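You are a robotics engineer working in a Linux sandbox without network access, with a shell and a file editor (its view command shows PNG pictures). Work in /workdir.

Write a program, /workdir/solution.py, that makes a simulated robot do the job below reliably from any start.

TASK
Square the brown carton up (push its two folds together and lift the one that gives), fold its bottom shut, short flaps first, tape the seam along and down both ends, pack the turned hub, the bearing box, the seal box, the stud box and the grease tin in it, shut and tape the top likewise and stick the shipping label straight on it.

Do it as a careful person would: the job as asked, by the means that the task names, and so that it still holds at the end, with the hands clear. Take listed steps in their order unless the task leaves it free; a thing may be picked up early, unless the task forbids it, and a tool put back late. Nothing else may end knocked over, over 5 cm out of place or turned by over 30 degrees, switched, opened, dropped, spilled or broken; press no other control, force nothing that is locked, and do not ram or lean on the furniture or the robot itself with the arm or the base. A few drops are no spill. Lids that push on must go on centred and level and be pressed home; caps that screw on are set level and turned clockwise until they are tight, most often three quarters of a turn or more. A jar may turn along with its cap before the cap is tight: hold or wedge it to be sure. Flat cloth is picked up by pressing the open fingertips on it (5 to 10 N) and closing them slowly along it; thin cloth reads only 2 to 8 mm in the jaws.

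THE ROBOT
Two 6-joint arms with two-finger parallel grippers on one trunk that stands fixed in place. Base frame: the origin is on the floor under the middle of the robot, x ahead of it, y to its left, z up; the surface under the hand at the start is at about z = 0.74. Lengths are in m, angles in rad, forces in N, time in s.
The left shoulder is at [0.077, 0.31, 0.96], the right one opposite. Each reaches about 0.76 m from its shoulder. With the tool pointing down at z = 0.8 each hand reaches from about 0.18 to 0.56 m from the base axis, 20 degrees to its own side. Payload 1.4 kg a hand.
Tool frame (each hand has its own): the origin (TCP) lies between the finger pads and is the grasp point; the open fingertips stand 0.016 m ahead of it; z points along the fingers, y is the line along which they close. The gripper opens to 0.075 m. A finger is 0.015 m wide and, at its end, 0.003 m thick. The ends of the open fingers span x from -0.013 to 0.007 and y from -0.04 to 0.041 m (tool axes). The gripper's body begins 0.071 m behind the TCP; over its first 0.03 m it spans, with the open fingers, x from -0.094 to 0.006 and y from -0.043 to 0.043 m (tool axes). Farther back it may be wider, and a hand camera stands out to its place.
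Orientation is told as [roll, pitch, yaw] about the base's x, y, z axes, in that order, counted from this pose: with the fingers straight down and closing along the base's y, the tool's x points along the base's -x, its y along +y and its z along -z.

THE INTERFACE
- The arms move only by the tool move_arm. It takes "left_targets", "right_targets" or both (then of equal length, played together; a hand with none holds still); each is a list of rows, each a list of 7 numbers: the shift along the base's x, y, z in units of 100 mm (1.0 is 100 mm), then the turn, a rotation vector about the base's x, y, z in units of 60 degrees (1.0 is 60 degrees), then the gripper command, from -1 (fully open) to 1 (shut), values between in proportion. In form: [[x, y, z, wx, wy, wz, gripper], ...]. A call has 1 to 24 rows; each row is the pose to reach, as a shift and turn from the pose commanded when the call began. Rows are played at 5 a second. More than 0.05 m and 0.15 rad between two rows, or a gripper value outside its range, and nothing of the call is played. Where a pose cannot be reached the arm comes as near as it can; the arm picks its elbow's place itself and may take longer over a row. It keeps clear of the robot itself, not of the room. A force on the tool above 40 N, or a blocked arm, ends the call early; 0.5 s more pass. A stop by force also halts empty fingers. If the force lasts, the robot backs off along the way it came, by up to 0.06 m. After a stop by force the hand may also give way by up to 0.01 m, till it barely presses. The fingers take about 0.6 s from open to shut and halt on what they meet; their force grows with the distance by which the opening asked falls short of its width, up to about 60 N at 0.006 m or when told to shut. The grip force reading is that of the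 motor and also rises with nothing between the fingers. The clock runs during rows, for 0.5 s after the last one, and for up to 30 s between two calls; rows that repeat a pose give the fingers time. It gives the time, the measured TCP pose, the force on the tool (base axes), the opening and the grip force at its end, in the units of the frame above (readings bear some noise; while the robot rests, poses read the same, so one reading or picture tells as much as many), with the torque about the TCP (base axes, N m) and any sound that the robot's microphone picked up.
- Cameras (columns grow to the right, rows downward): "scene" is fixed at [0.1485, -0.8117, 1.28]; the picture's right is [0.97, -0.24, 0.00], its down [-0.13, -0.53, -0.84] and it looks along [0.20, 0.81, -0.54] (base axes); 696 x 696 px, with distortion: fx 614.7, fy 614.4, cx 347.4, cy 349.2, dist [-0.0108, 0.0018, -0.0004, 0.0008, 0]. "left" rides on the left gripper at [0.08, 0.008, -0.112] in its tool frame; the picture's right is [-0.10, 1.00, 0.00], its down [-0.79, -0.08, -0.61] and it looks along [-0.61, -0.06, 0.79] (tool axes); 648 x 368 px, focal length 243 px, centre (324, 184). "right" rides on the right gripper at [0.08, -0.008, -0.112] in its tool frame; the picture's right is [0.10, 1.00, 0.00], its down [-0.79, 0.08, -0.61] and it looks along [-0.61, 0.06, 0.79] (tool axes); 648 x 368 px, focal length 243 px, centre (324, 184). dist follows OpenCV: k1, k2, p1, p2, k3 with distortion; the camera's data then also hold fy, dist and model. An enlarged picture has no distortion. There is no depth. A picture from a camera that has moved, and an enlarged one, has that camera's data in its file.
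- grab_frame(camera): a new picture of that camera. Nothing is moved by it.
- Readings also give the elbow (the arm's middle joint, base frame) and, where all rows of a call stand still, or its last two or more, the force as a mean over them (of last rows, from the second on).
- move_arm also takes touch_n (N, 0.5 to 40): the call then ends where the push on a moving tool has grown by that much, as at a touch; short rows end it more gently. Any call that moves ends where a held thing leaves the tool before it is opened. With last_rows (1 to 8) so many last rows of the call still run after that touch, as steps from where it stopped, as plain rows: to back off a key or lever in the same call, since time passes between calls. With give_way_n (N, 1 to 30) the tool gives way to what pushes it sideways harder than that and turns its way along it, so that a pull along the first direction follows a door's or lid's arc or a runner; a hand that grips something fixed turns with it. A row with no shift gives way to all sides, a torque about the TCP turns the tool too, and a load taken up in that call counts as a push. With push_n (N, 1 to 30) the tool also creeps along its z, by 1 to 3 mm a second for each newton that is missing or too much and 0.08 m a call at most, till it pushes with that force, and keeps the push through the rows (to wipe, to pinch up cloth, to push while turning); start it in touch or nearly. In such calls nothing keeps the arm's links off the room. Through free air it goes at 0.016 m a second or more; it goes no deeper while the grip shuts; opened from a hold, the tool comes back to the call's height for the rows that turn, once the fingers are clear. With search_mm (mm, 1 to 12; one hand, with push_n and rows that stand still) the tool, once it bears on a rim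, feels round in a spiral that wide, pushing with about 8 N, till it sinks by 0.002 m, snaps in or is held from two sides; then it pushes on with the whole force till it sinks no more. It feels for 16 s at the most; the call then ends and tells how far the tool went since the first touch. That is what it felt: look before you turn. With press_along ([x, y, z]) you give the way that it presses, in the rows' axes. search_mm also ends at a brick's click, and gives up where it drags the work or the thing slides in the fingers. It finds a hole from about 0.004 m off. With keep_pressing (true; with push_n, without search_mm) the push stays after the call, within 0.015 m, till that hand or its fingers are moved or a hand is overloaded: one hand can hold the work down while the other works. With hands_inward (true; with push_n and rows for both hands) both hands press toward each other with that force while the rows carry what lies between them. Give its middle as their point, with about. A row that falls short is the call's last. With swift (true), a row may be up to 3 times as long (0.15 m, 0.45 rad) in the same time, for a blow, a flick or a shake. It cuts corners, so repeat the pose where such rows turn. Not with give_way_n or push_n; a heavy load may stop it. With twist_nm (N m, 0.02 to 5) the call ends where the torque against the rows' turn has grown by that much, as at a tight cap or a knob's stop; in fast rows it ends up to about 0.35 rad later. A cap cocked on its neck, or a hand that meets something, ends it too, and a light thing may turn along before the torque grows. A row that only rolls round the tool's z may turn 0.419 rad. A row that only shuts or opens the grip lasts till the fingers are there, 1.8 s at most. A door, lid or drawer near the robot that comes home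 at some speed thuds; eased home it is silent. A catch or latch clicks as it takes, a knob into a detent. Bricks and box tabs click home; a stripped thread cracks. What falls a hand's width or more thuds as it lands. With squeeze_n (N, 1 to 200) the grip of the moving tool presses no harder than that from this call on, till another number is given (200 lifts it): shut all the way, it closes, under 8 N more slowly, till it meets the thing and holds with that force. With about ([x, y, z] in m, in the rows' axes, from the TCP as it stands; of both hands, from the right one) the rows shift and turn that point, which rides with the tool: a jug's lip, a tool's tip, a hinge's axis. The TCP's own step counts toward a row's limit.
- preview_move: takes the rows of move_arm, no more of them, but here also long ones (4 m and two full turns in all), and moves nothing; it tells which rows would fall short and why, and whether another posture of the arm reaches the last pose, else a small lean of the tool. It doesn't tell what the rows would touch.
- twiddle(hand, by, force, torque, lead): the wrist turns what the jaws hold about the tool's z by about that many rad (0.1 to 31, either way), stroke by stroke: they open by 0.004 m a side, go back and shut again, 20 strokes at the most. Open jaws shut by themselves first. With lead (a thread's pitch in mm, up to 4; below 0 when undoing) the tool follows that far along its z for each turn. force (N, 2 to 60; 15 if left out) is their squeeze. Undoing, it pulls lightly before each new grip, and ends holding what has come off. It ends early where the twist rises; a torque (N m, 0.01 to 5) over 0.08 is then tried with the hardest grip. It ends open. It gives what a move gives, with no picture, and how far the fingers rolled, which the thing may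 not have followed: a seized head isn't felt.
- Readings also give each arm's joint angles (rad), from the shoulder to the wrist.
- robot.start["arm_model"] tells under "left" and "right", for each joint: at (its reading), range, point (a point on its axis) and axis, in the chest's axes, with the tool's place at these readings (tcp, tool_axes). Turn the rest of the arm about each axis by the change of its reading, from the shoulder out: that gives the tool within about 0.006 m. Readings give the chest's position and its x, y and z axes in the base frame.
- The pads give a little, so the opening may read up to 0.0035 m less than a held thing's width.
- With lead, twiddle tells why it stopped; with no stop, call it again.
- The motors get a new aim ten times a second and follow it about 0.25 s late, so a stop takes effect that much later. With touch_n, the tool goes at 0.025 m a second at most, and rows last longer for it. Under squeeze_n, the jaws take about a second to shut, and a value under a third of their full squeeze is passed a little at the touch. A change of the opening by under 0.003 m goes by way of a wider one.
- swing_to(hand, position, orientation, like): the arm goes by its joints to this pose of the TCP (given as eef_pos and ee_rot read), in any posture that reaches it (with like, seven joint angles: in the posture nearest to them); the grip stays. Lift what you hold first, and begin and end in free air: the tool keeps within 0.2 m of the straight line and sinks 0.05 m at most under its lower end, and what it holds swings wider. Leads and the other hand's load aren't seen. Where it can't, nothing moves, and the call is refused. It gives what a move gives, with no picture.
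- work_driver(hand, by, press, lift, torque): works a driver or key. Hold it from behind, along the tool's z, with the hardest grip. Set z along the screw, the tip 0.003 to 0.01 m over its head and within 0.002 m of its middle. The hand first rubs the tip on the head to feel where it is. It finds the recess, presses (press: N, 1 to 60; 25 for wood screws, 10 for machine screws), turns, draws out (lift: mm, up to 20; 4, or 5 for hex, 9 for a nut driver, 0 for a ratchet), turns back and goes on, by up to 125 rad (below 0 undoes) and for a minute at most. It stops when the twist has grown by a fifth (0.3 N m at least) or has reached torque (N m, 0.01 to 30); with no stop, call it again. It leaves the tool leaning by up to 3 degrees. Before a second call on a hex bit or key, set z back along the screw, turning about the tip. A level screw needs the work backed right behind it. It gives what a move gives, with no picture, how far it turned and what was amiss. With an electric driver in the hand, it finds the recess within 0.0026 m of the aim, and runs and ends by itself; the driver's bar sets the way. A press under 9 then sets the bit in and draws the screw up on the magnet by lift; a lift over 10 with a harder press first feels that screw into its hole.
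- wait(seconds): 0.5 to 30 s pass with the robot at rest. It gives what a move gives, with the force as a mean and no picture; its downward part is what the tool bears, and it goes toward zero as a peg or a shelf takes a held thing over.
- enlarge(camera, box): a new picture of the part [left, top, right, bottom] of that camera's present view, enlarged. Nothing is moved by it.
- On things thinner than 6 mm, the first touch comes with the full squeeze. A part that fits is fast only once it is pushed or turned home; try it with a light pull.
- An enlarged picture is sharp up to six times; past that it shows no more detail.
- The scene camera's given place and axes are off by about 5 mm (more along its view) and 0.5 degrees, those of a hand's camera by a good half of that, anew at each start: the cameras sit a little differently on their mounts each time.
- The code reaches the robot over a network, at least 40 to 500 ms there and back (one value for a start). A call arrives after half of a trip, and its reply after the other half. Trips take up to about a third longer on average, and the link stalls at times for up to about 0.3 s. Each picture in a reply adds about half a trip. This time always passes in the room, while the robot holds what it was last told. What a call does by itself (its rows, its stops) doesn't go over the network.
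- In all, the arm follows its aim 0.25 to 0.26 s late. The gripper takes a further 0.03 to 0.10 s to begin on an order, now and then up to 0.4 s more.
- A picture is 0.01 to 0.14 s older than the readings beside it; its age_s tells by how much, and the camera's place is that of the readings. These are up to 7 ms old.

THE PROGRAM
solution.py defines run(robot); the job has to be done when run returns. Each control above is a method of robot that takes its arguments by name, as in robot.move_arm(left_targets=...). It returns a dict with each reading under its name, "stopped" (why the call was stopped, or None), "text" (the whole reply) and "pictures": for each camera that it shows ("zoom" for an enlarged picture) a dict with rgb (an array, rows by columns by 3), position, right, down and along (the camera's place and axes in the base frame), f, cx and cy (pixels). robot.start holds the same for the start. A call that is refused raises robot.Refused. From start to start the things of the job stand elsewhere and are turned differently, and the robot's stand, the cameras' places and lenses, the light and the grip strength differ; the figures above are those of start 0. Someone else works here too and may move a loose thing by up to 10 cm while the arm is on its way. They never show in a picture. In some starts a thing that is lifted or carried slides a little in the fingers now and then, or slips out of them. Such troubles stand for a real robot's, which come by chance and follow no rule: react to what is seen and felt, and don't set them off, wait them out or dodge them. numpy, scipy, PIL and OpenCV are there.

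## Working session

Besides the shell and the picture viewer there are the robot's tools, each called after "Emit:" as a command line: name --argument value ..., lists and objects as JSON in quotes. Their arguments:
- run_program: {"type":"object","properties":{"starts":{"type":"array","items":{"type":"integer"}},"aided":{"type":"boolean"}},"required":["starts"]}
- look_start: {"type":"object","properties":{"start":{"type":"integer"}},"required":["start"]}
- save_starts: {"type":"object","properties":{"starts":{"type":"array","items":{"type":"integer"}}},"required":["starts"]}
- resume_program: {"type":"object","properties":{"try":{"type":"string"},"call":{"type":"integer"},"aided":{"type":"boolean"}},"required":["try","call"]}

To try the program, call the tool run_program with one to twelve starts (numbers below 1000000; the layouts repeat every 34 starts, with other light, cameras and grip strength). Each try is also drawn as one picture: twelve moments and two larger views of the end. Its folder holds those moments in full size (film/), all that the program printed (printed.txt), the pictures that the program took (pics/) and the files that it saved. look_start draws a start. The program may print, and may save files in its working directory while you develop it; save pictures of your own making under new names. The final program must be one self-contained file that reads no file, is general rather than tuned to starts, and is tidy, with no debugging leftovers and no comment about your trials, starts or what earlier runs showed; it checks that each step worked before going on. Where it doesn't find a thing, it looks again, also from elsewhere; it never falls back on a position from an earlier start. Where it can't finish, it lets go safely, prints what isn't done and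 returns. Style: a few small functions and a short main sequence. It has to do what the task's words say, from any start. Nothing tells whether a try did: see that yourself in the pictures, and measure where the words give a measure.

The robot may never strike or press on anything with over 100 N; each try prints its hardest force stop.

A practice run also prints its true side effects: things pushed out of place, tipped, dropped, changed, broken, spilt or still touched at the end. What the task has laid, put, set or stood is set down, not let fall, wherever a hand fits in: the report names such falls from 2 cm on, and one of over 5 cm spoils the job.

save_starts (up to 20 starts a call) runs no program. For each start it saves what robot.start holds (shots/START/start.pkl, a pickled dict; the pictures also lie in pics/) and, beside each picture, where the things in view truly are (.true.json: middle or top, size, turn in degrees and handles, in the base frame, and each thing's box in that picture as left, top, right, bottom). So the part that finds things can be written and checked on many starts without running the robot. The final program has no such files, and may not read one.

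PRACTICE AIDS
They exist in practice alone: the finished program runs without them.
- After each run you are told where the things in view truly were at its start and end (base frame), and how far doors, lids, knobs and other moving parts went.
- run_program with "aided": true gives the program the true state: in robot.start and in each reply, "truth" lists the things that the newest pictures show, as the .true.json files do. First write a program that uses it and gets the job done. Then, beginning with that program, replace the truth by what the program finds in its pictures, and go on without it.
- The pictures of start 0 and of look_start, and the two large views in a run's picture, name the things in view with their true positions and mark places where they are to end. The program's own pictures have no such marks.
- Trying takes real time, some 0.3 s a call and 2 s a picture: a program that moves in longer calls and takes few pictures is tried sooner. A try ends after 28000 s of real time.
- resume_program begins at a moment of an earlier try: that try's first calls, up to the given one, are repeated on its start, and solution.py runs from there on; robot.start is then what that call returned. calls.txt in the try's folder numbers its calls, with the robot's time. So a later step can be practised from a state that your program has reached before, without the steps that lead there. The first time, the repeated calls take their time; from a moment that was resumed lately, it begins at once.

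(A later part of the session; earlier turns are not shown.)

```bash
cd /workdir; cat dev/tape.py dev/plan.py dev/main.py dev/dev_run.py
```

```text
GUN_BALLS = np.array([(0.037 + 0.03 * c, 0.0085 + 0.03 * s, 0, 0.03) for s, c in map(sincos, range(0, 360, 45))]
                     + [(0.1415, -0.0505, z, 0.014) for z in (-0.014, 0.014)] + [(0.115, -0.025, 0, 0.027)]
                     + [(u, -0.017, 0, 0.018) for u in (-0.138, -0.11, -0.08, -0.05)])
ROLLER, GUN_MASS = vec(0.1415, -0.0505, 0), vec(0.03, 0, 0)
Grasp = namedtuple('Grasp', 'at R')
PLAIN = Grasp(vec(-0.045, -0.017, 0), facing(0, 30))
REVERSED = Grasp(vec(-0.057, -0.017, 0), facing(0, 15, 180))
ROLLER_WAY = ((0.165, -0.05, 90), (0.1, 0.016, 90), (0, 0.012, 85), (-0.075, 0.012, 40), (-0.12, -0.05, 32), (-0.175, -0.02, 70))


def grasp_aim(gun, grasp, up=0.0):
    return Aim(gun(*grasp.at[:2], GUN_HEIGHT + up), gun.R @ grasp.R, OPEN)


def hold_gun(rig, grasp):
    """From now on the right arm's aims place the roller."""
    rig.grasp, local = grasp, lambda p: (p - grasp.at) @ grasp.R
    rig.right.work_with(local(ROLLER), (4.2, local(GUN_MASS)), np.c_[local(GUN_BALLS[:, :3]), GUN_BALLS[:, 3]])


def see_grasp(rig):
    """Measure how the gun sits in the hand."""
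    R = rig.right
    axes = R.R @ rig.grasp.R.T
    pose = lambda x: (R.p + axes @ (x[:3] - Rot.from_rotvec(x[3:]).apply(rig.grasp.at)), axes @ Rot.from_rotvec(x[3:]).as_matrix())
    R.held = R.held[:0]
    views = [rig.eyes.close_up(pose(np.zeros(6))[0], 0.4)] + [rig.eyes.hand(arm) for arm in rig.arms]
    found = fit(views, lambda x: gun_solids(*pose(x)), np.zeros(6), vec(0.01, 0.005, 0.01, 0.04, 0.12, 0.04), (24, 16, 10, 6, 4, 3))
    at, axes = pose(found.numbers * (found.quality > 0.3))
    log('gun in hand q%.2f' % found.quality, found.numbers[:3] * 1000, np.degrees(found.numbers[3:]), 'err', TRUTH.get('red tape gun') and ((at - TRUTH['red tape gun']['centre']) * 1000).round())  # DEV
    hold_gun(rig, Grasp((R.p - at) @ axes, axes.T @ R.R))


def take_gun(rig, grasp):
    """Grip the lying gun by its handle and lift it."""
    R = rig.right
    R.work_with(np.zeros(3))
    before = rig.gun
    rig.travel({R: grasp_aim(before, grasp, 0.08)})
    if see_gun(rig, before).off(before) > 0.02:
        raise Upset('the tape gun has been moved')
    rig.follow({R: [grasp_aim(rig.gun, grasp, 0.03)]}, speed=0.1)
    rig.settle(R)
    rig.follow({R: [grasp_aim(rig.gun, grasp)]}, speed=0.1)
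    rig.settle(R)
    rig.go(R, grip=SHUT, hold=3)
    if not 0.012 < R.width < 0.03:
        rig.go(R, grip=OPEN, hold=2)
        raise Upset('the tape gun is not in the hand')
    hold_gun(rig, grasp)
    rig.blocks = {name: block for name, block in rig.blocks.items() if name not in ('roll', 'handle')}
    rig.shift(R, 0.07 * Z, speed=0.1)
    see_grasp(rig)


def lay_gun(rig, spot):
    """Set the gun down flat and let go."""
    R = rig.right
    lying = lambda up: Aim(spot(*ROLLER[:2], GUN_HEIGHT + up), spot.R @ rig.grasp.R)
    rig.travel({R: lying(0.07)})
    see_grasp(rig)
    rig.follow({R: [lying(0.015)]}, speed=0.1)
    rig.settle(R)
    rig.follow({R: [lying(0.0)]}, speed=0.05)
    R.work_with(np.zeros(3))
    rig.grasp = None
    rig.go(R, speed=0.05, spin=0.2)
    rig.go(R, grip=OPEN, hold=2)
    rig.shift(R, 0.08 * Z)
    R.work_with(FINGERTIP)
    see_gun(rig, spot)


def gun_rest(rig):
    """A place far to the right where the gun can be taken both ways."""
    R, near = rig.right, rig.others(('table', 'carton', 'roll', 'handle'))

    def eases(spot):
        yield 10 * (spot(-0.1)[0] - rig.low[0]) + 0.1
        yield 10 * gap(np.c_[spot(0, 0, GUN_HEIGHT) + GUN_BALLS[:, :3] @ spot.R.T, GUN_BALLS[:, 3]], near + [rig.carton.hull()])
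        yield from (rig.ease(R, grasp_aim(spot, grasp, up), near) for grasp in (REVERSED, PLAIN) for up in (0, 0.08))
    R.work_with(np.zeros(3))
    rests = [Spot((x, y), way) for y in np.arange(-0.72, -0.5, 0.02) for way in range(20, 80, 10) for x in rig.low[0] + vec(0.1, 0.07, 0.13)]
    rest, ease = best_of(rests, eases, 0.12)
    log('gun rest', rest.at, rest.heading, ease)  # DEV
    R.work_with(FINGERTIP)
    return rest


def move_gun(rig, spot):
    def step():
        if not rig.grasp:
            take_gun(rig, PLAIN)
        lay_gun(rig, spot)
    until(rig, 'move the tape gun', lambda: not rig.grasp and rig.gun.off(spot) < 0.025, step)


def roller_aim(rig, carton, u, z, dip, push=np.zeros(3)):
    """The aim for the roller at u along the seam and z over the top, the gun's head dipped by so many degrees."""
    return Aim(carton.spot(u, 0, carton.rim + 0.002 + z), carton.spot.R @ turn(Y, dip) @ turn(X, 90) @ rig.grasp.R, SHUT, push)


def astride_aim(carton, up, width, press=0.0, back=0.0):
    """The aim for the left hand with a finger on each long flap."""
    return Aim(carton.spot(-0.075 - back, 0, carton.rim + 0.002 + up), facing(carton.spot.heading, 40), jaws(width), -press * Z)


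def steadying_aim(carton, up=0.0, press=0.0, against=0.0):
    """The aim for the left hand on the far long flap, out of the gun's way."""
    return Aim(carton.spot(-0.035, 0.018, carton.rim + 0.002 + up), facing(carton.spot.heading - 60, 60, 45), SHUT, -press * Z - against * carton.spot.a)


def hold_flaps(rig):
    """Press both long flaps flat with the left hand, while the gun waits at the right end."""
    L, R = rig.arms
    carton = arrive(rig, {L: astride_aim(rig.carton, 0.085, 0.075), R: roller_aim(rig, rig.carton, LONG / 2 + 0.06, -0.035, 90)})
    rig.settle(L)
    for step in (((0.05, 0.075), (0.035, 0.068, 5), (0.026, 0.056, 9)), ((0.014, 0.044, 13),), ((0.002, 0.03, 16),) * 2):
        rig.follow({L: [astride_aim(carton, *pose) for pose in step]}, speed=0.06)
    if min(see_carton(rig, carton.bent((0, 2), 88), carton.bent((0, 2), 60)).flaps[[0, 2]]) < 80:
        raise Upset('the long flaps do not go down')


def run_tape(rig):
    """Run the roller up one end, along the seam and down the other end, and cut the tape there."""
    L, R = rig.arms
    carton, box, end = rig.carton, rig.carton.spot, (LONG + BOARD) / 2 + 0.012
    a, height = box.a, carton.rim + 0.002

    def roll(poses, push, *free):
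        for pose in poses:
            rig.follow({R: [roller_aim(rig, carton, *pose, push)]}, speed=0.05, spin=0.4)
            rig.steer(R, box.n, *free)
            log('gun', ((R.at - box(0, 0, height)) @ box.R * 1000).round(), (R.force @ box.R).round(), rig.reply.get('heard', ''))  # DEV

    rig.follow({R: [roller_aim(rig, carton, end + 0.018, -0.05, 90)]}, speed=0.06)
    see_grasp(rig)
    rig.follow({R: [roller_aim(rig, carton, end + 0.01, -0.05, 90)]}, speed=0.06)
    rig.settle(R, within=0.003)
    roll([(end, z, 90) for z in (-0.05, -0.03, -0.012)], -6 * a, Z)
    roll([(end, 0.004, 90), (end - 0.012, 0.016, 90)], -1.5 * a)
    rig.follow({L: [astride_aim(carton, 0.002, 0.03, 13)]})
    roll([(end - 0.02, 0.012, 90)], -4 * Z, a)
    roll([(u, 0.012, 85) for u in (0.08, 0.055, 0.03, 0.0)], -8 * Z, a)
    shot(rig, 'half', box(0, 0, height), .35)  # DEV
    rig.follow({L: [astride_aim(carton, 0.005, 0.03), astride_aim(carton, 0.035, 0.03, 0, 0.01), Aim(box(-0.1, 0.09, height + 0.05), steadying_aim(carton).R),
                    Aim(box(-0.03, 0.12, height + 0.05), grip=SHUT)]}, speed=0.12)
    roll([(-0.025, 0.012, 70), (-0.05, 0.012, 55), (-0.075, 0.012, 40)], -8 * Z, a)
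    roll([(-0.09, 0.012, 32), (-0.1, 0.012, 32)], -8 * Z, a)
    roll([(-0.1, 0.014, 32), (-end - 0.01, 0.012, 32)], 0 * a, a, Z)
    rig.follow({L: [steadying_aim(carton, 0.025)]}, speed=0.12)
    rig.settle(L, within=0.003)
    rig.follow({L: [steadying_aim(carton, 0, 15)]}, speed=0.05)
    shot(rig, 'steady', box(0, 0, height), .35)  # DEV
    roll([(-end - 0.01, -0.004, 32), (-end - 0.006, -0.014, 32)], 0 * a, a, Z)
    roll([(-end, -0.014, 32)], 3 * a, Z)
    rig.follow({L: [steadying_aim(carton, 0, 15, 3)]}, speed=0.05)
    roll([(-end, z, 32) for z in (-0.016, -0.028, -0.04, -0.052)], 6.5 * a, Z)
    shot(rig, 'finish', box(-end, 0, height), .25)  # DEV
    roll([(-end, -0.054, 48), (-end - 0.004, -0.054, 58)], 4 * a, Z)
    rig.follow({L: [steadying_aim(carton, 0, 15)], R: [roller_aim(rig, carton, -end - 0.01, -0.054, 62)]}, speed=0.05)
    roll([(-end - 0.03, -0.05, 65), (-end - 0.06, -0.02, 70), (-end - 0.06, 0.04, 70)], 0 * a)
    rig.follow({L: [steadying_aim(carton, 0.004), steadying_aim(carton, 0.05)]}, speed=0.1)
    see_carton(rig, carton.bent((0, 2), 90), carton.bent((0, 2), 50))


def is_taped(rig):
    """Whether the long flaps stay down and the tape is seen along the seam and down both ends."""
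    L, box, top = rig.left, rig.carton.spot, rig.carton.rim + 0.002
    if rig.grasp or min(rig.carton.flaps[[0, 2]]) < 80:
        return False
    rig.travel({L: Aim(box(-0.15, 0.07, top + 0.09), facing(box.heading - 20, 30), OPEN)})
    box = see_carton(rig).spot
    views = [rig.eyes.close_up(box(0, 0, top), 0.35), rig.eyes.hand(L)]
    stretches = [([box(u, 0, top) for u in np.linspace(-0.09, 0.09, 10)], Z)]
    stretches += [([box(end * (LONG + BOARD) / 2, 0, top - z) for z in (0.016, 0.026, 0.036)], end * box.a) for end in (1, -1)]
    return min([taped_share(views, np.array(points), normal, box.n) for points, normal in stretches]) > 0.85


def tape(rig):
    def step():
        park(rig, rig.left)
        move_gun(rig, rig.gun_rest)
        bring(rig, rig.taping)
        park(rig, rig.left)
        take_gun(rig, REVERSED)
        hold_flaps(rig)
        run_tape(rig)
        park(rig, rig.left)
        move_gun(rig, rig.gun_rest)
    until(rig, 'tape the seam', lambda: is_taped(rig), step, 4)


SEALED = np.repeat([0.0, 90.0], 4)


def near_spots(x, y, way, ways):
    """Spots round a favoured one, the nearest first."""
    spots = [Spot((x + dx, y + dy), way + by) for dx in np.arange(-0.04, 0.101, 0.02) for dy in np.arange(-0.16, 0.121, 0.02) for by in ways]
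    return sorted(spots, key=Spot((x, y), way).off)


def room(rig, carton):
    """How far (dm) a carton stays from the things that remain in their places."""
    return 10 * clearance(carton.boards(), rig.others(('table', 'carton', *GOODS)))


def footing(rig, spot):
    """How far (dm) a standing carton stays from the table's near edge."""
    return 10 * (cuboid(spot.block((LONG, WIDE, HIGH)))[:, 0].min() - rig.low[0])


def both_ends_up(spot):
    return Carton(spot, True, 90, np.zeros(8)), Carton(spot, True, 90, SEALED)


def opening_station(rig):
    def eases(spot):
        yield 10 * (min(spot(0.018, -0.132)[0], spot(0.28, -0.03)[0]) - rig.low[0]) - 0.04
        yield from (room(rig, flat_carton(spot.moved(0, v)).opened(wall)) - 0.05 for wall, v in ((138, 0.02), (90, 0.02), (2, 0)))
        yield from (opening_hands(rig, spot.moved(0, v), gaping)[2] for gaping, v in ((True, 0.008), (False, 0)))
        tube = flat_carton(spot.moved(0, 0.015)).opened(90)
        yield Carry(rig, tube, tube.rolled(rig.folding)).ease
    return best_of(near_spots(max(rig.low[0] + 0.15, 0.43), -0.17, -90, (0, -10, 10, -20, -30)), eases, 0.07)


def folding_station(rig):
    """Where the short flaps are folded and the goods are packed."""
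    def eases(spot):
        upturned, upright = both_ends_up(spot)
        yield footing(rig, spot) - 0.08
        yield room(rig, upright.bent((1, 3), -80)) - 0.1
        yield from (rig.ease(rig.right, berth_aim(upright, name, up, 0), rig.others(['carton', 'table'])) for name in BERTHS for up in (0, 0.09))
        for carton, first in ((upright, -60), (upturned, -25)):
            yield from (ease for _, ease in short_styles(rig, carton, ((first,), (30,), (70,), (140,))).values())
        taped, lying = both_ends_up(rig.taping), upright._replace(standing=False)
        yield from (Carry(rig, *ends).ease for ends in ((taped[0], lying), (lying, upright), (upright, taped[1]), (upturned, taped[0])))
    return best_of(near_spots(max(rig.low[0] + 0.13, 0.41), -0.17, -85, (0, -10, 10, -20)), eases, 0.06)


def taping_station(rig):
    """Where the long flaps are folded and taped."""
    L, R = rig.arms

    def eases(spot):
        yield footing(rig, spot) + 0.12
        yield room(rig, both_ends_up(spot)[1]) - 0.1
        for carton in both_ends_up(spot)[::-1]:
            near = rig.others(['carton', 'roll', 'handle'])
            yield from (rig.ease(L, aim, near) for aim in (steadying_aim(carton, 0, 15, 3), astride_aim(carton, 0, 0.03, 16)))
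            hold_gun(rig, REVERSED)
            rolling = [rig.ease(R, roller_aim(rig, carton, *pose), near) for pose in ROLLER_WAY]
            R.work_with(FINGERTIP)
            rig.grasp = None
            yield from rolling
            yield from (ease for _, ease in long_styles(rig, carton).values())
        yield label_style(rig, both_ends_up(spot)[1])[1]
        yield from (Carry(rig, carton, carton).ease for carton in both_ends_up(spot))
    return best_of(near_spots(max(rig.low[0] + 0.12, 0.4), -0.2, -50, (0, -8, 8, -16)), eases, 0.06)


def plan_stations(rig):
    """Choose where to work on the carton; gives the zones that have to be free of goods."""
    things = rig.blocks
    rig.blocks = {name: block for name, block in things.items() if name not in GOODS}
    rig.taping, c = taping_station(rig)
    rig.folding, b = folding_station(rig)
    rig.opening, a = opening_station(rig)
    log('plan', *('%.2f,%.2f,%.0f e%.2f |' % (*s.at[:2], s.heading, e) for s, e in ((rig.opening, a), (rig.folding, b), (rig.taping, c))))  # DEV
    rig.blocks = things
    dragged = [rig.carton.base.toward(rig.opening, share).block((0.39, 0.27, 0.1), 0.075) for share in (0.3, 0.6, 1)]
    return dragged + [rig.opening.block((0.38, 0.32, 0.1), 0, -0.01), rig.folding.block((0.4, 0.24, 0.1)), rig.taping.block((0.36, 0.22, 0.1))]


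def make_room(rig):
    """Put the tape gun and the goods out of the way of the work."""
    rig.gun_rest = gun_rest(rig)
    move_gun(rig, rig.gun_rest)
    stow(rig, plan_stations(rig))


def turn_upright(rig):
    for _ in range(2):
        roll_over(rig, rig.folding)


def put_gun_back(rig):
    park(rig, rig.left)
    move_gun(rig, rig.gun_home)


def let_go(rig):
    """Set down what the hands hold and take them away from the work."""
    with suppress(Stuck, rig.robot.Refused):
        withdraw(rig)
        if rig.grasp:
            lay_gun(rig, rig.gun_rest)
        for arm in rig.arms:
            if len(arm.held):
                set_down(rig, arm)
    with suppress(Stuck, rig.robot.Refused):
        park(rig, *rig.arms)


STEPS = (('find the things', survey),
         ('make room', make_room),
         ('square the carton up', square),
         ('stand it bottom up', lambda rig: roll_over(rig, rig.folding)),
         ('fold the short bottom flaps', fold_shorts),
         ('fold the long bottom flaps', fold_longs),
         ('tape the bottom', tape),
         ('turn the carton upright', turn_upright),
         ('pack the goods', pack),
         ('fold the short top flaps', fold_shorts),
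         ('fold the long top flaps', fold_longs),
         ('tape the top', tape),
         ('stick the label on', stick_label),
         ('put the tape gun back', put_gun_back))


NAMES = 'survey room square stand short long tape flip pack short2 long2 tape2 label home park'.split()
def run(robot):
    run_steps(robot, list(zip(NAMES, [step for _, step in STEPS] + [let_go])))
```

```bash
cd /workdir; cat dev/shapes.py dev/see.py dev/dbg.py
```

```text
GOODS = {'turned hub': (0.052, 0.052, 0.03), 'bearing box': (0.052, 0.052, 0.02), 'seal box': (0.052, 0.052, 0.022),
         'stud box': (0.07, 0.042, 0.028), 'grease tin': (0.05, 0.05, 0.026)}
PAINT = {'stud box': 'yellow', 'seal box': 'green', 'bearing box': 'blue', 'grease tin': 'red', 'turned hub': 'grey'}
ROUND = ('turned hub', 'grease tin')
LONG, WIDE, HIGH, FLAP, BOARD = 0.21, 0.15, 0.092, 0.0755, 0.003
GUN_HEIGHT, LABEL_HEIGHT, LABEL_BERTH = 0.028, 0.075, 0.039
ORIGIN = Spot((0, 0), 0)


class Carton(namedtuple('Carton', 'spot standing wall flaps')):
    """Where the carton's middle is, whether it stands on an end, and the angles of its walls and flaps.

    The flaps go near, right, far, left: first those on top, or toward the robot while it lies, then the others."""

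    def boards(self):
        sine, cosine = sincos(self.wall)
        long, short = LONG * X, WIDE * (cosine * X + sine * Z)
        corners = (0 * X, long, long + short, short) + 0.004 * max(cosine, 0) ** 2 * np.outer((0, 0, 1, 1), Z)
        boards = []
        for k, side in enumerate((long, short, -long, -short)):
            along, length, half = unit(side), np.linalg.norm(side), HIGH / 2 - 0.003 * (k % 2)
            inward = np.cross(along, Y)
            middle = corners[k] + (side - long - short) / 2
            boards.append(Block(middle, np.c_[along, Y, inward], vec(length / 2 + BOARD / 2, half, BOARD / 2)))
            for end, angle in ((-Y, self.flaps[k]), (Y, self.flaps[k + 4])):
                out = sincos(angle)[1] * end + sincos(angle)[0] * inward
                boards.append(Block(middle + half * end + out * FLAP / 2, np.c_[along, out, np.cross(along, out)],
                                    vec(length / 2 - 0.002, FLAP / 2, BOARD / 2)))
        R, at = self.spot.R @ turn(X, -90 * self.standing), self.spot(0, 0, self.middle)
        return [Block(at + R @ board.at, R @ board.R, board.half) for board in boards]

    def solids(self):
        return [(cuboid(board), 'brown') for board in self.boards()]

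    @property
    def middle(self):
        if not self.standing:
            return (WIDE * sincos(self.wall)[0] + BOARD) / 2
        return HIGH / 2 + (BOARD / 2 if self.flaps[4] > 45 else FLAP)

    @property
    def rim(self):
        return self.middle + HIGH / 2

    @property
    def base(self):
        """The spot of the wall on which it lies."""
        return self.spot.moved(-WIDE / 2 * sincos(self.wall)[1])

    def opened(self, wall):
        return self._replace(spot=self.base.moved(WIDE / 2 * sincos(wall)[1]), wall=wall)

    def rolled(self, spot):
        return Carton(spot, not self.standing, 90, np.roll(self.flaps, 4 * self.standing))

    def hull(self):
        corners = (np.vstack([cuboid(board) for board in self.boards()]) - self.spot.at) @ self.spot.R
        low, high = corners.min(axis=0), corners.max(axis=0)
        return Block(self.spot(*(low + high) / 2), self.spot.R, (high - low) / 2)

    def variants(self):
        """The shapes that it may have taken."""
        if not self.standing:
            return [self.opened(wall) for wall in (2, 15, 45, 75, 110)]
        return [self.bent((1, 3), short).bent((0, 2), long) for short, long in ((-35, 0), (0, 0), (50, 0), (88, 0), (90, 50), (90, 90))]

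    def bent(self, which, angle):
        flaps = self.flaps.copy()
        flaps[list(which)] = angle
        return self._replace(flaps=flaps)


def flat_carton(base):
    return Carton(base, False, 90, np.zeros(8)).opened(2.0)


def good_solids(name, spot):
    if name == 'grease tin':
        return [(drum(spot, 0.025, 0.016, 0.026), 'red')]
    if name == 'turned hub':
        return [(drum(spot, 0.0265, 0.005, 0.009), 'thing'), (drum(spot, 0.0185, 0.009, 0.03), 'thing')]
    return [(cuboid(spot.block(GOODS[name])), 'thing')]


def gun_solids(at, R):
    """The tape gun with its middle at a point, its length along R's x and its roll's axis along R's z."""
    parts = [(drum(ORIGIN, 0.054, -0.022, 0.026, 0.037, 0.0085), 'brown'),
             (drum(ORIGIN, 0.036, 0.0262, 0.027, 0.037, 0.0085), 'red'),
             (drum(ORIGIN, 0.012, -0.023, 0.025, 0.1415, -0.0505), 'thing'),
             (cuboid(Block(ORIGIN(-0.09, -0.017, 0.001), ORIGIN.R, vec(0.063, 0.0095, 0.015))), 'red')]
    return [(at + (points - ORIGIN.at) @ R.T, colour) for points, colour in parts]


def lying_gun(spot):
    return gun_solids(spot(0, 0, GUN_HEIGHT), spot.R)


def label_solids(spot):
    """The label, and the feeder that it juts out of."""
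    return [(cuboid(Block(spot(0, 0, LABEL_HEIGHT), spot.R, vec(0.05, 0.032, 0.0003))), 'white'),
            (cuboid(spot.block((0.108, 0.11, 0.073), 0.035)), 'thing')]


LOOKOUTS = (((0.30, 0.22, 0.99, -5, 0, 0), (0.28, -0.52, 0.98, -15, 0, 0)),
            ((0.42, 0.16, 0.95, -65, 15, 0), (0.38, -0.42, 0.95, 60, 15, 0)),
            ((0.33, 0.02, 0.95, -35, 15, 35), (0.32, -0.30, 0.93, 0, 25, -30)),
            ((0.30, 0.30, 1.00, 0, 10, 0), (0.32, -0.06, 0.97, 25, 5, -10)))


def look_round(rig, up=0.0):
    """Views of the whole table from several sides; a hand that holds something stays where it is."""
    views = []
    for poses in LOOKOUTS:
        free = {arm: Aim(vec(*pose[:3]) + up * Z, facing(*pose[3:]), OPEN) for arm, pose in zip(rig.arms, poses) if not len(arm.held)}
        rig.travel(free)
        views += [rig.eyes.hand(arm) for arm in free]
    return views + [rig.eyes.fixed()]


def seek(rig, what, finder, at, arms):
    """What a finder makes of the views from here, or else of views from all round."""
    for up in (None, 0.06, 0.1):
        views = look_round(rig, up) if up else [rig.eyes.close_up(at)] + [rig.eyes.hand(arm) for arm in arms]
        for view in views * (what != 'carton'):
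            view.hide(cuboid(rig.blocks['carton']))
        found = finder(views)
        if found is not None:
            return found
    raise Stuck(f'the {what} is not to be seen')


def note_carton(rig, carton):
    rig.carton, rig.blocks['carton'] = carton, carton.hull()
    check_carton(rig)  # DEV
    return carton


def see_carton(rig, *guesses):
    guesses = guesses or (rig.carton,)
    middle, loose = guesses[0].spot(0, 0, guesses[0].middle), np.any([guess.flaps[:4] != rig.carton.flaps[:4] for guess in guesses], axis=0)
    return note_carton(rig, seek(rig, 'carton', lambda views: find_carton(views, guesses, loose), middle, rig.arms))


def note_gun(rig, gun):
    rig.gun = gun
    rig.blocks.update(roll=gun.block((0.17, 0.125, 0.06), 0.068), handle=gun.block((0.14, 0.024, 0.046), -0.085, -0.017))
    check_spot(rig, 'red tape gun', gun)  # DEV
    return gun


def see_gun(rig, guess):
    finder = lambda views: find_gun(views, around(guess, 0.13, 0.015), guess.heading + np.arange(-45, 46, 15))
    return note_gun(rig, seek(rig, 'tape gun', finder, guess.at, [rig.right]))


def note_label(rig, label):
    rig.label = label
    rig.blocks.update(feeder=label.block((0.115, 0.118, 0.076), 0.036), label=Block(label(-0.035, 0, 0.073), label.R, vec(0.017, 0.033, 0.006)))
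    check_spot(rig, 'shipping label', label.moved(degrees=-90))  # DEV
    return label


def see_label(rig, guess):
    finder = lambda views: find_label(views, around(guess, 0.12, 0.012), guess.heading + np.arange(-30, 31, 15))
    return note_label(rig, seek(rig, 'label', finder, guess.at, [rig.left]))


def label_views(rig, at):
    held, rig.left.held = rig.left.held, rig.left.held[:0]
    views = [rig.eyes.close_up(at, 0.3), rig.eyes.hand(rig.right)]
    rig.left.held = held
    return views


def see_held_label(rig, guess, z):
    """Where the label hangs over the table, as the left hand holds its near end at a height."""
    label, quality = fit_label(label_views(rig, guess(0, 0, z)), guess, z, 26, 8)
    log('note held label q%.2f' % quality, ((label.at - guess.at) @ guess.R * 1000).round(), round(label.heading - guess.heading, 1)); check_spot(rig, 'shipping label', label.moved(degrees=-90))  # DEV
    if quality < 0.25:
        rig.left.work_with(FINGERTIP)
        raise Upset('the label is not in the hand')
    return label


def see_laid_label(rig):
    guess, z = see_carton(rig).spot.moved(0, LABEL_BERTH), rig.carton.rim + 0.002
    label, quality = fit_label(label_views(rig, guess(0, 0, z)), guess, z, 0, 1)
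    log('note laid label q%.2f' % quality, ((label.at - guess.at) @ guess.R * 1000).round(), round(label.heading - guess.heading, 1), TRUTH.get('shipping label'), TRUTH.get('brown carton', {}).get('yaw'))  # DEV
    if quality < 0.3:
        raise Stuck('the label is not to be seen on the carton')
    return label


def note_good(rig, name, spot):
    rig.goods[name], rig.blocks[name] = spot, spot.block(GOODS[name])
    check_spot(rig, name, spot)  # DEV
    return spot


def open_places(rig, places, but=()):
    """Those of the places that lie on the free table and on no known thing."""
    return clear_of(within(places, rig.low + 0.015, rig.high - 0.015), rig.others(('table', 'label', *but)))


def see_good(rig, name, guess, arm):
    def finder(views):
        places = around(guess, 0.13, 0.008) if len(views) < 4 else table_places(0.012)
        return find_good(views, name, open_places(rig, places, [name]))
    return note_good(rig, name, seek(rig, name, finder, guess.at, [arm]))


def take_stock(rig, views):
    """Set the cameras and arms right by the flat carton's outline and find all things; tells whether all were found."""
    carton, found = find_flat(views)
    log('flat q %.2f' % found.quality)  # DEV
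    if found.quality < 0.55:
        return False
    views = rig.eyes.learn(found.errors, views)
    rig.note(rig.reply)
    for arm in rig.arms:
        arm.reset(OPEN)
    gun = find_gun(views, table_places(0.02), range(-180, 180, 20))
    label = find_label(views, table_places(0.015), range(-45, 46, 15))
    if gun is None or label is None:
        return False
    note_carton(rig, carton), note_gun(rig, gun), note_label(rig, label)
    rig.low, rig.high = free_table(views, carton.spot, [carton.hull(), label.block((0.15, 0.12, 0.07), 0.02)])
    rig.blocks['table'] = Block(vec(rig.low[0] + 0.4, 0, TABLE - 0.1), np.eye(3), vec(0.4, 1, 0.1))
    rig.blocks['leaflet'] = Block(vec(rig.high[0] + 0.11, 0, TABLE + 0.14), np.eye(3), vec(0.1, 1, 0.14))
    log('table', rig.low, rig.high)  # DEV
    for name in PAINT:
        spot = find_good(views, name, open_places(rig, table_places(0.012), [name]))
        if spot is None:
            return False
        note_good(rig, name, spot)
    return True


def survey(rig):
    first = [rig.eyes.view(rig.robot.start['pictures'][name], arm) for name, arm in (('scene', None), ('left', rig.left), ('right', rig.right))]
    if not (take_stock(rig, first + look_round(rig)) or any(take_stock(rig, look_round(rig, up)) for up in (0.0, 0.04))):
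        raise Stuck('not all things of the job are to be seen')
    rig.gun_home = rig.gun


# ---- development only ----
import os, time, json, pickle, glob
np.set_printoptions(precision=3, suppress=True, linewidth=200)
_log = open('trace.txt', 'a')
TRUTH, SEEN = {}, []
def log(*a):
    print(*a, file=_log, flush=True)
def _trace(self, arm, reply):
    extra = [k + ':' + str(reply[k])[:80] for k in reply if not k.startswith(('left_', 'right_', 'chest')) and k not in ('truth', 'pictures', 'text', 'time', 'stopped') and 'joints allow' not in k and 'stop' not in k]
    f = lambda v, k=1: ','.join('%d' % round(x * k) for x in v)
    log(arm.name[0].upper(), 't%.0f' % reply['time'], 'at', f(arm.at, 1000), 'e', f(arm.at - arm.aim.at, 1000),
        'd', f(np.degrees(rotvec(arm.R @ arm.aim.R.T))), 'F', f(arm.force), 'w%.1f' % (1000 * arm.width), 'c%d/%d' % (1000 * np.linalg.norm(arm.sent[0] - arm.p), np.degrees(np.linalg.norm(rotvec(arm.sent[1] @ arm.R.T)))), reply['stopped'] or '', *extra)
Rig.trace = _trace
def last_pic():
    return os.path.basename(max(glob.glob('pics/*.png') or ['-']))[:-4]
def start_no():
    return int(os.getcwd().rsplit('start', 1)[1].split('_')[0])
def wrap(d, p): return (d + p / 2) % p - p / 2
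class Spy:
    def __init__(self, robot): self.r, self.start, self.Refused, self.t = robot, robot.start, robot.Refused, robot.start['time']
    def __getattr__(self, name):
        def call(**k):
            r = getattr(self.r, name)(**k); self.t = r.get('time', self.t)
            if name in ('move_arm',): TRUTH.clear()
            for t in r.get('truth') or []: TRUTH[t['name'].replace('brown carton ', '')] = t
            return r
        return call
_view = Eyes.view
def _view2(self, picture, holder=None):
    with open('views.pkl', 'ab') as f:
        pickle.dump((last_pic(), {k: v for k, v in picture.items() if k != 'rgb'}, holder and holder.name, {k: v for k, v in RIG.reply.items() if k.startswith(('left_', 'right_', 'time'))}, self.errors, [a.held for a in self.arms], getattr(RIG, 'carton', None) and (RIG.carton.spot.at, RIG.carton.spot.heading, *RIG.carton[1:]), dict(TRUTH)), f)
    return _view(self, picture, holder)
Eyes.view = _view2
def nows():
    return ' '.join('%s=%d' % (''.join(w[0] for w in k.split()), round(v['now'])) for k, v in sorted(TRUTH.items()) if 'now' in v and abs(v['now']) > 2 and k not in ('back wall', 'right wall'))
def check_carton(rig):
    c, t = rig.carton, TRUTH.get('brown carton'); e = ''
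    if t:
        sn, co = sincos(c.wall)
        front = c.base(0, 0) if not c.standing else c.spot(-.075 * co, -.0735 * sn) if c.flaps[4] < 45 else c.spot(0, .0735)
        e = 'err %d,%d,%.0f' % (*((front - t['centre']) @ c.spot.R * 1000)[:2].round(), wrap(c.spot.heading - t['yaw'], 180)) + (' tilt %s' % t.get('tilt') if abs(wrap(t.get('tilt', 0), 90)) > 2 else '')
    log('##', last_pic()[:3], '%.3f,%.3f,%.0f w%.0f' % (*c.spot.at[:2], c.spot.heading, c.wall), c.flaps[:4].round().astype(int), e, nows())
def check_spot(rig, name, s):
    t = TRUTH.get(name)
    log('#', name[:8], '%.3f,%.3f,%.0f' % (*s.at[:2], s.heading), 'err %d,%d,%.0f' % (*((s.at - t['centre']) * 1000)[:2].round(), wrap(s.heading - t['yaw'], 1 if name in ROUND else 90)) if t else '')
def shot(rig, tag, p, size=.45):
    rig.eyes.close_up(p, size); log('shot', last_pic()[:3], tag, nows())
def freeze(v):
    return ('Spot', v.at, v.heading) if isinstance(v, Spot) else (type(v).__name__, *map(freeze, v)) if isinstance(v, tuple) and hasattr(v, '_fields') else {k: freeze(x) for k, x in v.items()} if isinstance(v, dict) else ('T', *map(freeze, v)) if isinstance(v, tuple) else ('v', v)
def thaw(v):
    return {k: thaw(x) for k, x in v.items()} if isinstance(v, dict) else v[1] if v[0] == 'v' else Spot(*v[1:]) if v[0] == 'Spot' else tuple(map(thaw, v[1:])) if v[0] == 'T' else globals()[v[0]](*map(thaw, v[1:]))
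def checkpoint(rig, k, name):
    rig.note(rig.robot.wait(seconds=0.5))
    state = {n: freeze(v) for n, v in vars(rig).items() if n not in ('robot', 'left', 'right', 'arms', 'reply', 'eyes')}
    pickle.dump((name, state, rig.eyes.errors, [{n: freeze(v) for n, v in vars(a).items()} for a in rig.arms], rig.start0), open('/workdir/ckpt/%d_%.2f.pkl' % (start_no(), rig.robot.t), 'wb'))
    log('=====', name, 't=%.2f' % rig.robot.t, 'cpu %.0f' % time.process_time(), time.strftime('%T'))
def resumed(robot):
    global RIG
    s = robot.start
    if s['time'] < 1:
        RIG = Rig(Spy(robot)); RIG.start0 = {k: v for k, v in s.items() if k != 'truth'}
        pickle.dump(RIG.start0, open('start.pkl', 'wb'))
        return RIG, None
    f = min(glob.glob('/workdir/ckpt/%d_*.pkl' % start_no()), key=lambda f: abs(float(f.split('_')[-1][:-4]) - s['time']))
    name, state, errors, arms, start0 = pickle.load(open(f, 'rb')); log('resume', f, name, s['time'])
    spy = Spy(robot); spy.start = start0; pickle.dump(start0, open('start.pkl', 'wb'))
    RIG = rig = Rig(spy); rig.eyes.learn(errors, [])
    for n, v in state.items(): setattr(rig, n, thaw(v))
    for a, d in zip(rig.arms, arms): vars(a).update({n: thaw(v) for n, v in d.items()})
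    rig.note(s)
    return rig, name
def run_steps(robot, steps):
    rig, name = resumed(robot)
    names = [n for n, _ in steps]
    for k, (n, step) in list(enumerate(steps))[names.index(name) if name else 0:]:
        if k and n != name: checkpoint(rig, k, n)
        try: step(rig)
        except Exception as e:
            import traceback; log('note FAIL', n, repr(e), [(f.name, f.lineno) for f in traceback.extract_tb(e.__traceback__)][2:]); print('FAIL', n, repr(e)[:100]); return
    checkpoint(rig, 99, 'end')
```

```bash
cd /workdir; cat dev/goods.py dev/label.py
```

```text
Berth = namedtuple('Berth', 'u v z way lean tilt')
BERTHS = {'turned hub': Berth(0, -0.025, 0.003, 180, 0, 0), 'bearing box': Berth(0.07, 0.006, 0.006, 0, 30, 7),
          'seal box': Berth(-0.068, 0.006, 0.006, 180, 30, 7), 'stud box': Berth(0, 0.037, 0.005, 180, 0, 16),
          'grease tin': Berth(0.002, 0.027, 0.034, 180, 0, 7)}
WEIGHTS = {'turned hub': 1.8, 'bearing box': 1.2, 'seal box': 0.7, 'stud box': 1.2, 'grease tin': 0.7}
LEANS = (0, 20, 35, 46)


def girth(name):
    return 0.037 if name == 'turned hub' else GOODS[name][1]


def grip_aim(name, spot, lean, up=0.0, slack=0.023):
    """The aim for a hand round a good; the jaws close across the spot's heading."""
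    faced = facing(spot.heading, lean)
    return Aim(spot(0, 0, up + (0.032 if name == 'turned hub' else 0.024)) + faced @ FINGERTIP, faced, jaws(girth(name) + slack))


def holds(name, spot, skews=(0,)):
    """The spot with all headings at which a hand can close on the good."""
    ways = range(0, 360, 20 if name in ROUND else 180 if name == 'stud box' else 90)
    return [spot.moved(degrees=way + skew) for skew in (skews[:1] if name in ROUND else skews) for way in ways]


def handy(rig, arm, name, spots, lean):
    """Of these spots, the first at which an arm can easily hold a good; and that ease."""
    near, loose = rig.others([name]), rig.others([name, 'table'])

    def eases(spot):
        low = grip_aim(name, spot, lean)
        yield from (rig.ease(arm, aim, near) for aim in (low, grip_aim(name, spot, lean, 0.07)))
        yield 10 * gap(arm.balls(arm.solve(*arm.tool(low))[0], low.grip)[-2:], loose)
    return best_of(spots, eases, 0.1)


def taking(rig, arm, name, leans):
    """The easiest hold and lean with which an arm can take a good where it stands; and that ease."""
    def eases(way):
        yield handy(rig, arm, name, [way[0]], way[1])[1] - 0.002 * way[2]
    ways = [(spot, lean, abs(skew)) for skew in (0, 15, -15) for lean in leans for spot in holds(name, rig.goods[name], (skew,))]
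    (spot, lean, _), ease = best_of(ways, eases, 0.1)
    return spot, lean, ease


def free_spots(rig, name, favoured, taboo=()):
    """Places for a good, well apart from all else, the nearest to a favoured one first."""
    places = within(table_places(0.025), rig.low + 0.045, rig.high - 0.045)
    blocks = rig.others((name, 'table', 'leaflet')) + list(taboo)
    places = [at for at in places if at[1] > -0.2 and gap(np.r_[at, 0.06][None], blocks) > 0]
    return [Spot(at, 0) for at in sorted(places, key=lambda at: np.linalg.norm(at[:2] - favoured))]


def take_good(rig, arm, name, spot, lean):
    before = rig.goods[name]
    park(rig, rig.arms[arm is rig.left])
    rig.travel({arm: grip_aim(name, spot, lean, 0.07)})
    now = see_good(rig, name, before, arm)
    spot = min(holds(name, now if name not in ROUND else Spot(now.at, spot.heading), (0, 15, -15)), key=spot.off)
    if np.linalg.norm(now.at - before.at) > 0.02:
        raise Upset(f'the {name} has been moved')
    for up in (0.03, 0.0):
        rig.follow({arm: [grip_aim(name, spot, lean, up)]}, speed=0.1)
        rig.settle(arm, within=0.002)
    rig.go(arm, grip=SHUT, hold=3)
    log('grip', name, arm.width)  # DEV
    if abs(arm.width + 0.002 - girth(name)) > 0.006:
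        raise Upset(f'the {name} is not in the hand')
    arm.work_with(FINGERTIP, (WEIGHTS[name], np.zeros(3)), (0, 0, 0.005, 0.035))
    rig.carried = name, spot, lean
    del rig.blocks[name]
    rig.shift(arm, 0.07 * Z, speed=0.12)
    log('grip sag', (arm.at - arm.aim.at) * 1000)  # DEV


def put_good(rig, arm, aim, over):
    """Lower the held good by aims that are given for a height and a slack of the jaws, and let it go."""
    shut = lambda up: aim(up, 0)._replace(grip=SHUT)
    for up in (over, 0.012):
        rig.follow({arm: [shut(up)]}, speed=0.1)
        rig.settle(arm, within=0.002)
    rig.follow({arm: [shut(-0.003)]}, speed=0.04, hold=1)
    log('down', (arm.at - shut(0).at) * 1000)  # DEV
    arm.work_with(FINGERTIP)
    rig.follow({arm: [aim(0, 0)._replace(grip=SHUT)]})
    rig.follow({arm: [aim(0, 0.013)]}, hold=2)
    rig.follow({arm: [aim(0.035, 0.013), aim(over + 0.03, 0.013)]}, speed=0.1)


def set_down(rig, arm, place=None):
    """Set the held good down on a place, or else where it was taken."""
    name, taken, lean = rig.carried
    place = place or taken
    rig.travel({arm: grip_aim(name, place, lean, 0.07)._replace(grip=SHUT)})
    put_good(rig, arm, lambda up, slack: grip_aim(name, place, lean, up, slack), 0.04)
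    see_good(rig, name, place, arm)


def move_good(rig, arm, name, targets):
    """Have an arm take a good to the first of some spots that it reaches well."""
    def eases(lean):
        yield taking(rig, arm, name, [lean])[2]
        yield handy(rig, arm, name, places, lean)[1]
    places = [spot for target in targets for spot in holds(name, target)]
    lean, ease = best_of(LEANS, eases, 0.1)
    log('move', arm.name, name, lean, round(ease, 2))  # DEV
    place = handy(rig, arm, name, places, lean)[0]
    take_good(rig, arm, name, *taking(rig, arm, name, [lean])[:2])
    set_down(rig, arm, place)


def relay_spots(rig, arm, name, leans):
    """A few spots at which an arm could take a good with ease."""
    spots = []
    for free in free_spots(rig, name, (rig.low[0] + 0.08, 0.02))[:40]:
        way = heading(free.at - arm.shoulder)
        found = [handy(rig, arm, name, [free.moved(degrees=way + by) for by in (0, 30, -30, 60, -60, 90, -90)], lean) for lean in leans]
        spots += [spot for spot, ease in found if ease > 0.06][:1]
        if len(spots) > 5:
            break
    return spots


def hand_over(rig, arm, name, leans):
    """Tells whether an arm can take a good with one of these leans; if not, the good is moved to where it can."""
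    if taking(rig, arm, name, leans)[2] > 0.05:
        return True
    mover = max(rig.arms, key=lambda mover: taking(rig, mover, name, LEANS)[2])
    move_good(rig, mover, name, relay_spots(rig, arm, name, leans))
    return False


def berth_aim(carton, name, up, slack):
    u, v, z, way, lean, tilt = BERTHS[name]
    spot, tilted = carton.spot.moved(u, v, way), turn(carton.spot.a, tilt)
    aim = grip_aim(name, spot, lean, 0, slack)
    rise = z + up + abs(sincos(tilt)[0]) * GOODS[name][1] / 2
    return Aim(spot(0, 0, rise) + tilted @ (aim.at - spot.at), tilted @ aim.R, aim.grip)


def pack_good(rig, name):
    R, lean = rig.right, BERTHS[name].lean
    if not len(R.held):
        if len(rig.left.held):
            set_down(rig, rig.left)
        until(rig, 'spread the short flaps', lambda: max(rig.carton.flaps[[1, 3]]) < -22, lambda: spread_short(rig), 3)
        bring(rig, rig.folding)
        if not hand_over(rig, R, name, [lean]):
            return
        take_good(rig, R, name, *taking(rig, R, name, [lean])[:2])
    rig.travel({R: berth_aim(rig.carton, name, 0.19 - BERTHS[name].z, 0)._replace(grip=SHUT)})
    carton = see_carton(rig)
    put_good(rig, R, lambda up, slack: berth_aim(carton, name, up, slack), 0.15 - BERTHS[name].z)
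    del rig.goods[name]
    rig.eyes.hand(R); log('shot', last_pic(), TRUTH.get(name) and (((TRUTH[name]['centre'] - carton.spot.at) @ carton.spot.R * 1000).round(), TRUTH[name].get('tilt')))  # DEV


def pack(rig):
    for name in BERTHS:
        until(rig, f'pack the {name}', lambda: name not in rig.goods, lambda: pack_good(rig, name), 6)


def stow(rig, zones):
    """Put the goods out of the zones in which the carton is to be worked, and within reach of the left hand."""
    L = rig.left

    def step(name):
        for arm in rig.arms:
            if len(arm.held):
                set_down(rig, arm)
        if hand_over(rig, L, name, LEANS):
            move_good(rig, L, name, free_spots(rig, name, (0.36, 0.2), zones))

    def clear(name):
        return name in rig.blocks and clearance([rig.blocks[name]], zones) > 0.002 and np.linalg.norm((rig.goods[name].at - L.shoulder)[:2]) < 0.665

    for name in sorted(GOODS, key=lambda name: rig.goods[name].at[0]):
        until(rig, f'move the {name} aside', lambda: clear(name), lambda: step(name))


def pinch_aim(label, z, style, back=0.0, width=0.0):
    """The aim for jaws over and under the label's near end."""
    faced = facing(label.heading + style[0], *style[1:])
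    return Aim(label(-0.035, 0, z) - back * unit(faced[:, 2] * (1, 1, 0)), faced, jaws(width))


def label_style(rig, carton):
    """How the left hand can both take the label and lay it on the carton, and how easy that is."""
    L, berth = rig.left, carton.spot.moved(0, LABEL_BERTH)
    near, shut = rig.others(('label', 'feeder', 'carton')), carton.bent(range(4), 90).hull()

    def eases(style):
        yield from (rig.ease(L, pinch_aim(rig.label, LABEL_HEIGHT + up, style, back, 0.03), near + [shut]) for up, back in ((0, 0), (0, 0.035), (0.07, 0.03)))
        yield from (rig.ease(L, pinch_aim(berth, carton.rim + 0.006, style, back), near) for back in (0, 0.04))
    return best_of([(off, lean, roll) for off in (0, -15, 15, -30) for lean in (75, 68, 82) for roll in (-90, 90)], eases, 0.1)


def take_label(rig):
    """Pinch the end that juts out and peel the label off its feeder."""
    L, before = rig.left, rig.label
    park(rig, rig.right)
    rig.travel({L: Aim(before(-0.06, 0, 0.17), facing(heading(before.at - L.shoulder), 35), OPEN)})
    label = see_label(rig, before)
    rig.pinch, ease = label_style(rig, rig.carton)
    log('note pinch', rig.pinch, ease)  # DEV
    aim = lambda up, *how: pinch_aim(label, LABEL_HEIGHT + up, rig.pinch, *how)
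    rig.travel({L: aim(0.015, 0.035, 0.03)})
    for back in (0.028, 0):
        rig.follow({L: [aim(0, back, 0.03)]}, speed=0.05)
        rig.settle(L)
    rig.go(L, grip=SHUT, hold=3)
    L.work_with(FINGERTIP, NO_LOAD, [(0, 0, z, 0.035) for z in (0.04, 0.08)])
    rig.follow({L: [aim(0.07, 0.035)]}, speed=0.04)


def lay_label(rig):
    """Lay the label on the far long flap, pin it with the right hand and draw the left one out from under it."""
    L, R = rig.arms
    aim = lambda up, *how: pinch_aim(berth, top + up, rig.pinch, *how)
    top, berth = rig.carton.rim + 0.003, rig.carton.spot.moved(0, LABEL_BERTH)
    watch = Aim(berth(0.07, 0, top + 0.11), facing(berth.heading + 150, 15), SHUT)
    goal = berth = arrive(rig, {L: aim(0.07), R: watch}).spot.moved(0, LABEL_BERTH)
    rig.follow({L: [aim(0.052)]}, speed=0.1)
    rig.settle(L)
    seen = see_held_label(rig, berth, top + 0.052)
    berth = Spot(goal.at - (seen(-0.035) - berth(-0.035)), 2 * goal.heading - seen.heading)
    for up in (0.045, 0.025, 0.012, 0.004):
        rig.follow({L: [aim(up)]}, speed=0.04)
        rig.settle(L, within=0.002, tries=1)
    rig.follow({R: [Aim(goal(0.025, 0, top + 0.02))]}, speed=0.1)
    rig.settle(R, within=0.002)
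    rig.follow({R: [Aim(goal(0.025, 0, top), push=-7 * Z)]}, speed=0.04, hold=2)
    L.work_with(FINGERTIP)
    rig.follow({L: [aim(0.007, 0, 0.008)]}, hold=2)
    rig.follow({L: [aim(0.007, 0.045, 0.008)]}, speed=0.03)
    rig.follow({L: [aim(0.06, 0.07, 0.008)], R: [Aim(goal(0.025, 0, top + 0.02))]}, speed=0.1)
    park(rig, L)


def smooth_label(rig, label):
    """Stroke the label down from its middle to both ends, along its middle and along its edges."""
    R, top = rig.right, rig.carton.rim + 0.003
    for width in (0.0, 0.04):
        for way in (-1, 1):
            aim = lambda u, up, press=0: Aim(label(u * way, 0, top + up), facing(label.heading + 180, 10), jaws(width), -press * Z)
            rig.follow({R: [aim(0, 0.015)]}, speed=0.1)
            rig.settle(R, within=0.003)
            rig.follow({R: [aim(0, 0, 8), aim(0.02, 0, 8), aim(0.05, 0, 8), aim(0.05, 0.015)]}, speed=0.04)
    rig.go(R, label(0.07, 0, top + 0.11))


def stick_label(rig):
    def step():
        if not len(rig.left.held):
            bring(rig, rig.taping)
            take_label(rig)
        lay_label(rig)
        rig.stuck_on = True
    rig.stuck_on = False
    until(rig, 'lay the label on the carton', lambda: rig.stuck_on, step, 4)
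    rig.go(rig.right, rig.carton.spot(0.07, LABEL_BERTH, rig.carton.rim + 0.11))
    smooth_label(rig, see_laid_label(rig))
    askew = see_laid_label(rig).heading - rig.carton.spot.heading
    if abs(askew) > 8:
        raise Stuck(f'the label is {abs(askew):.0f} degrees askew')
```

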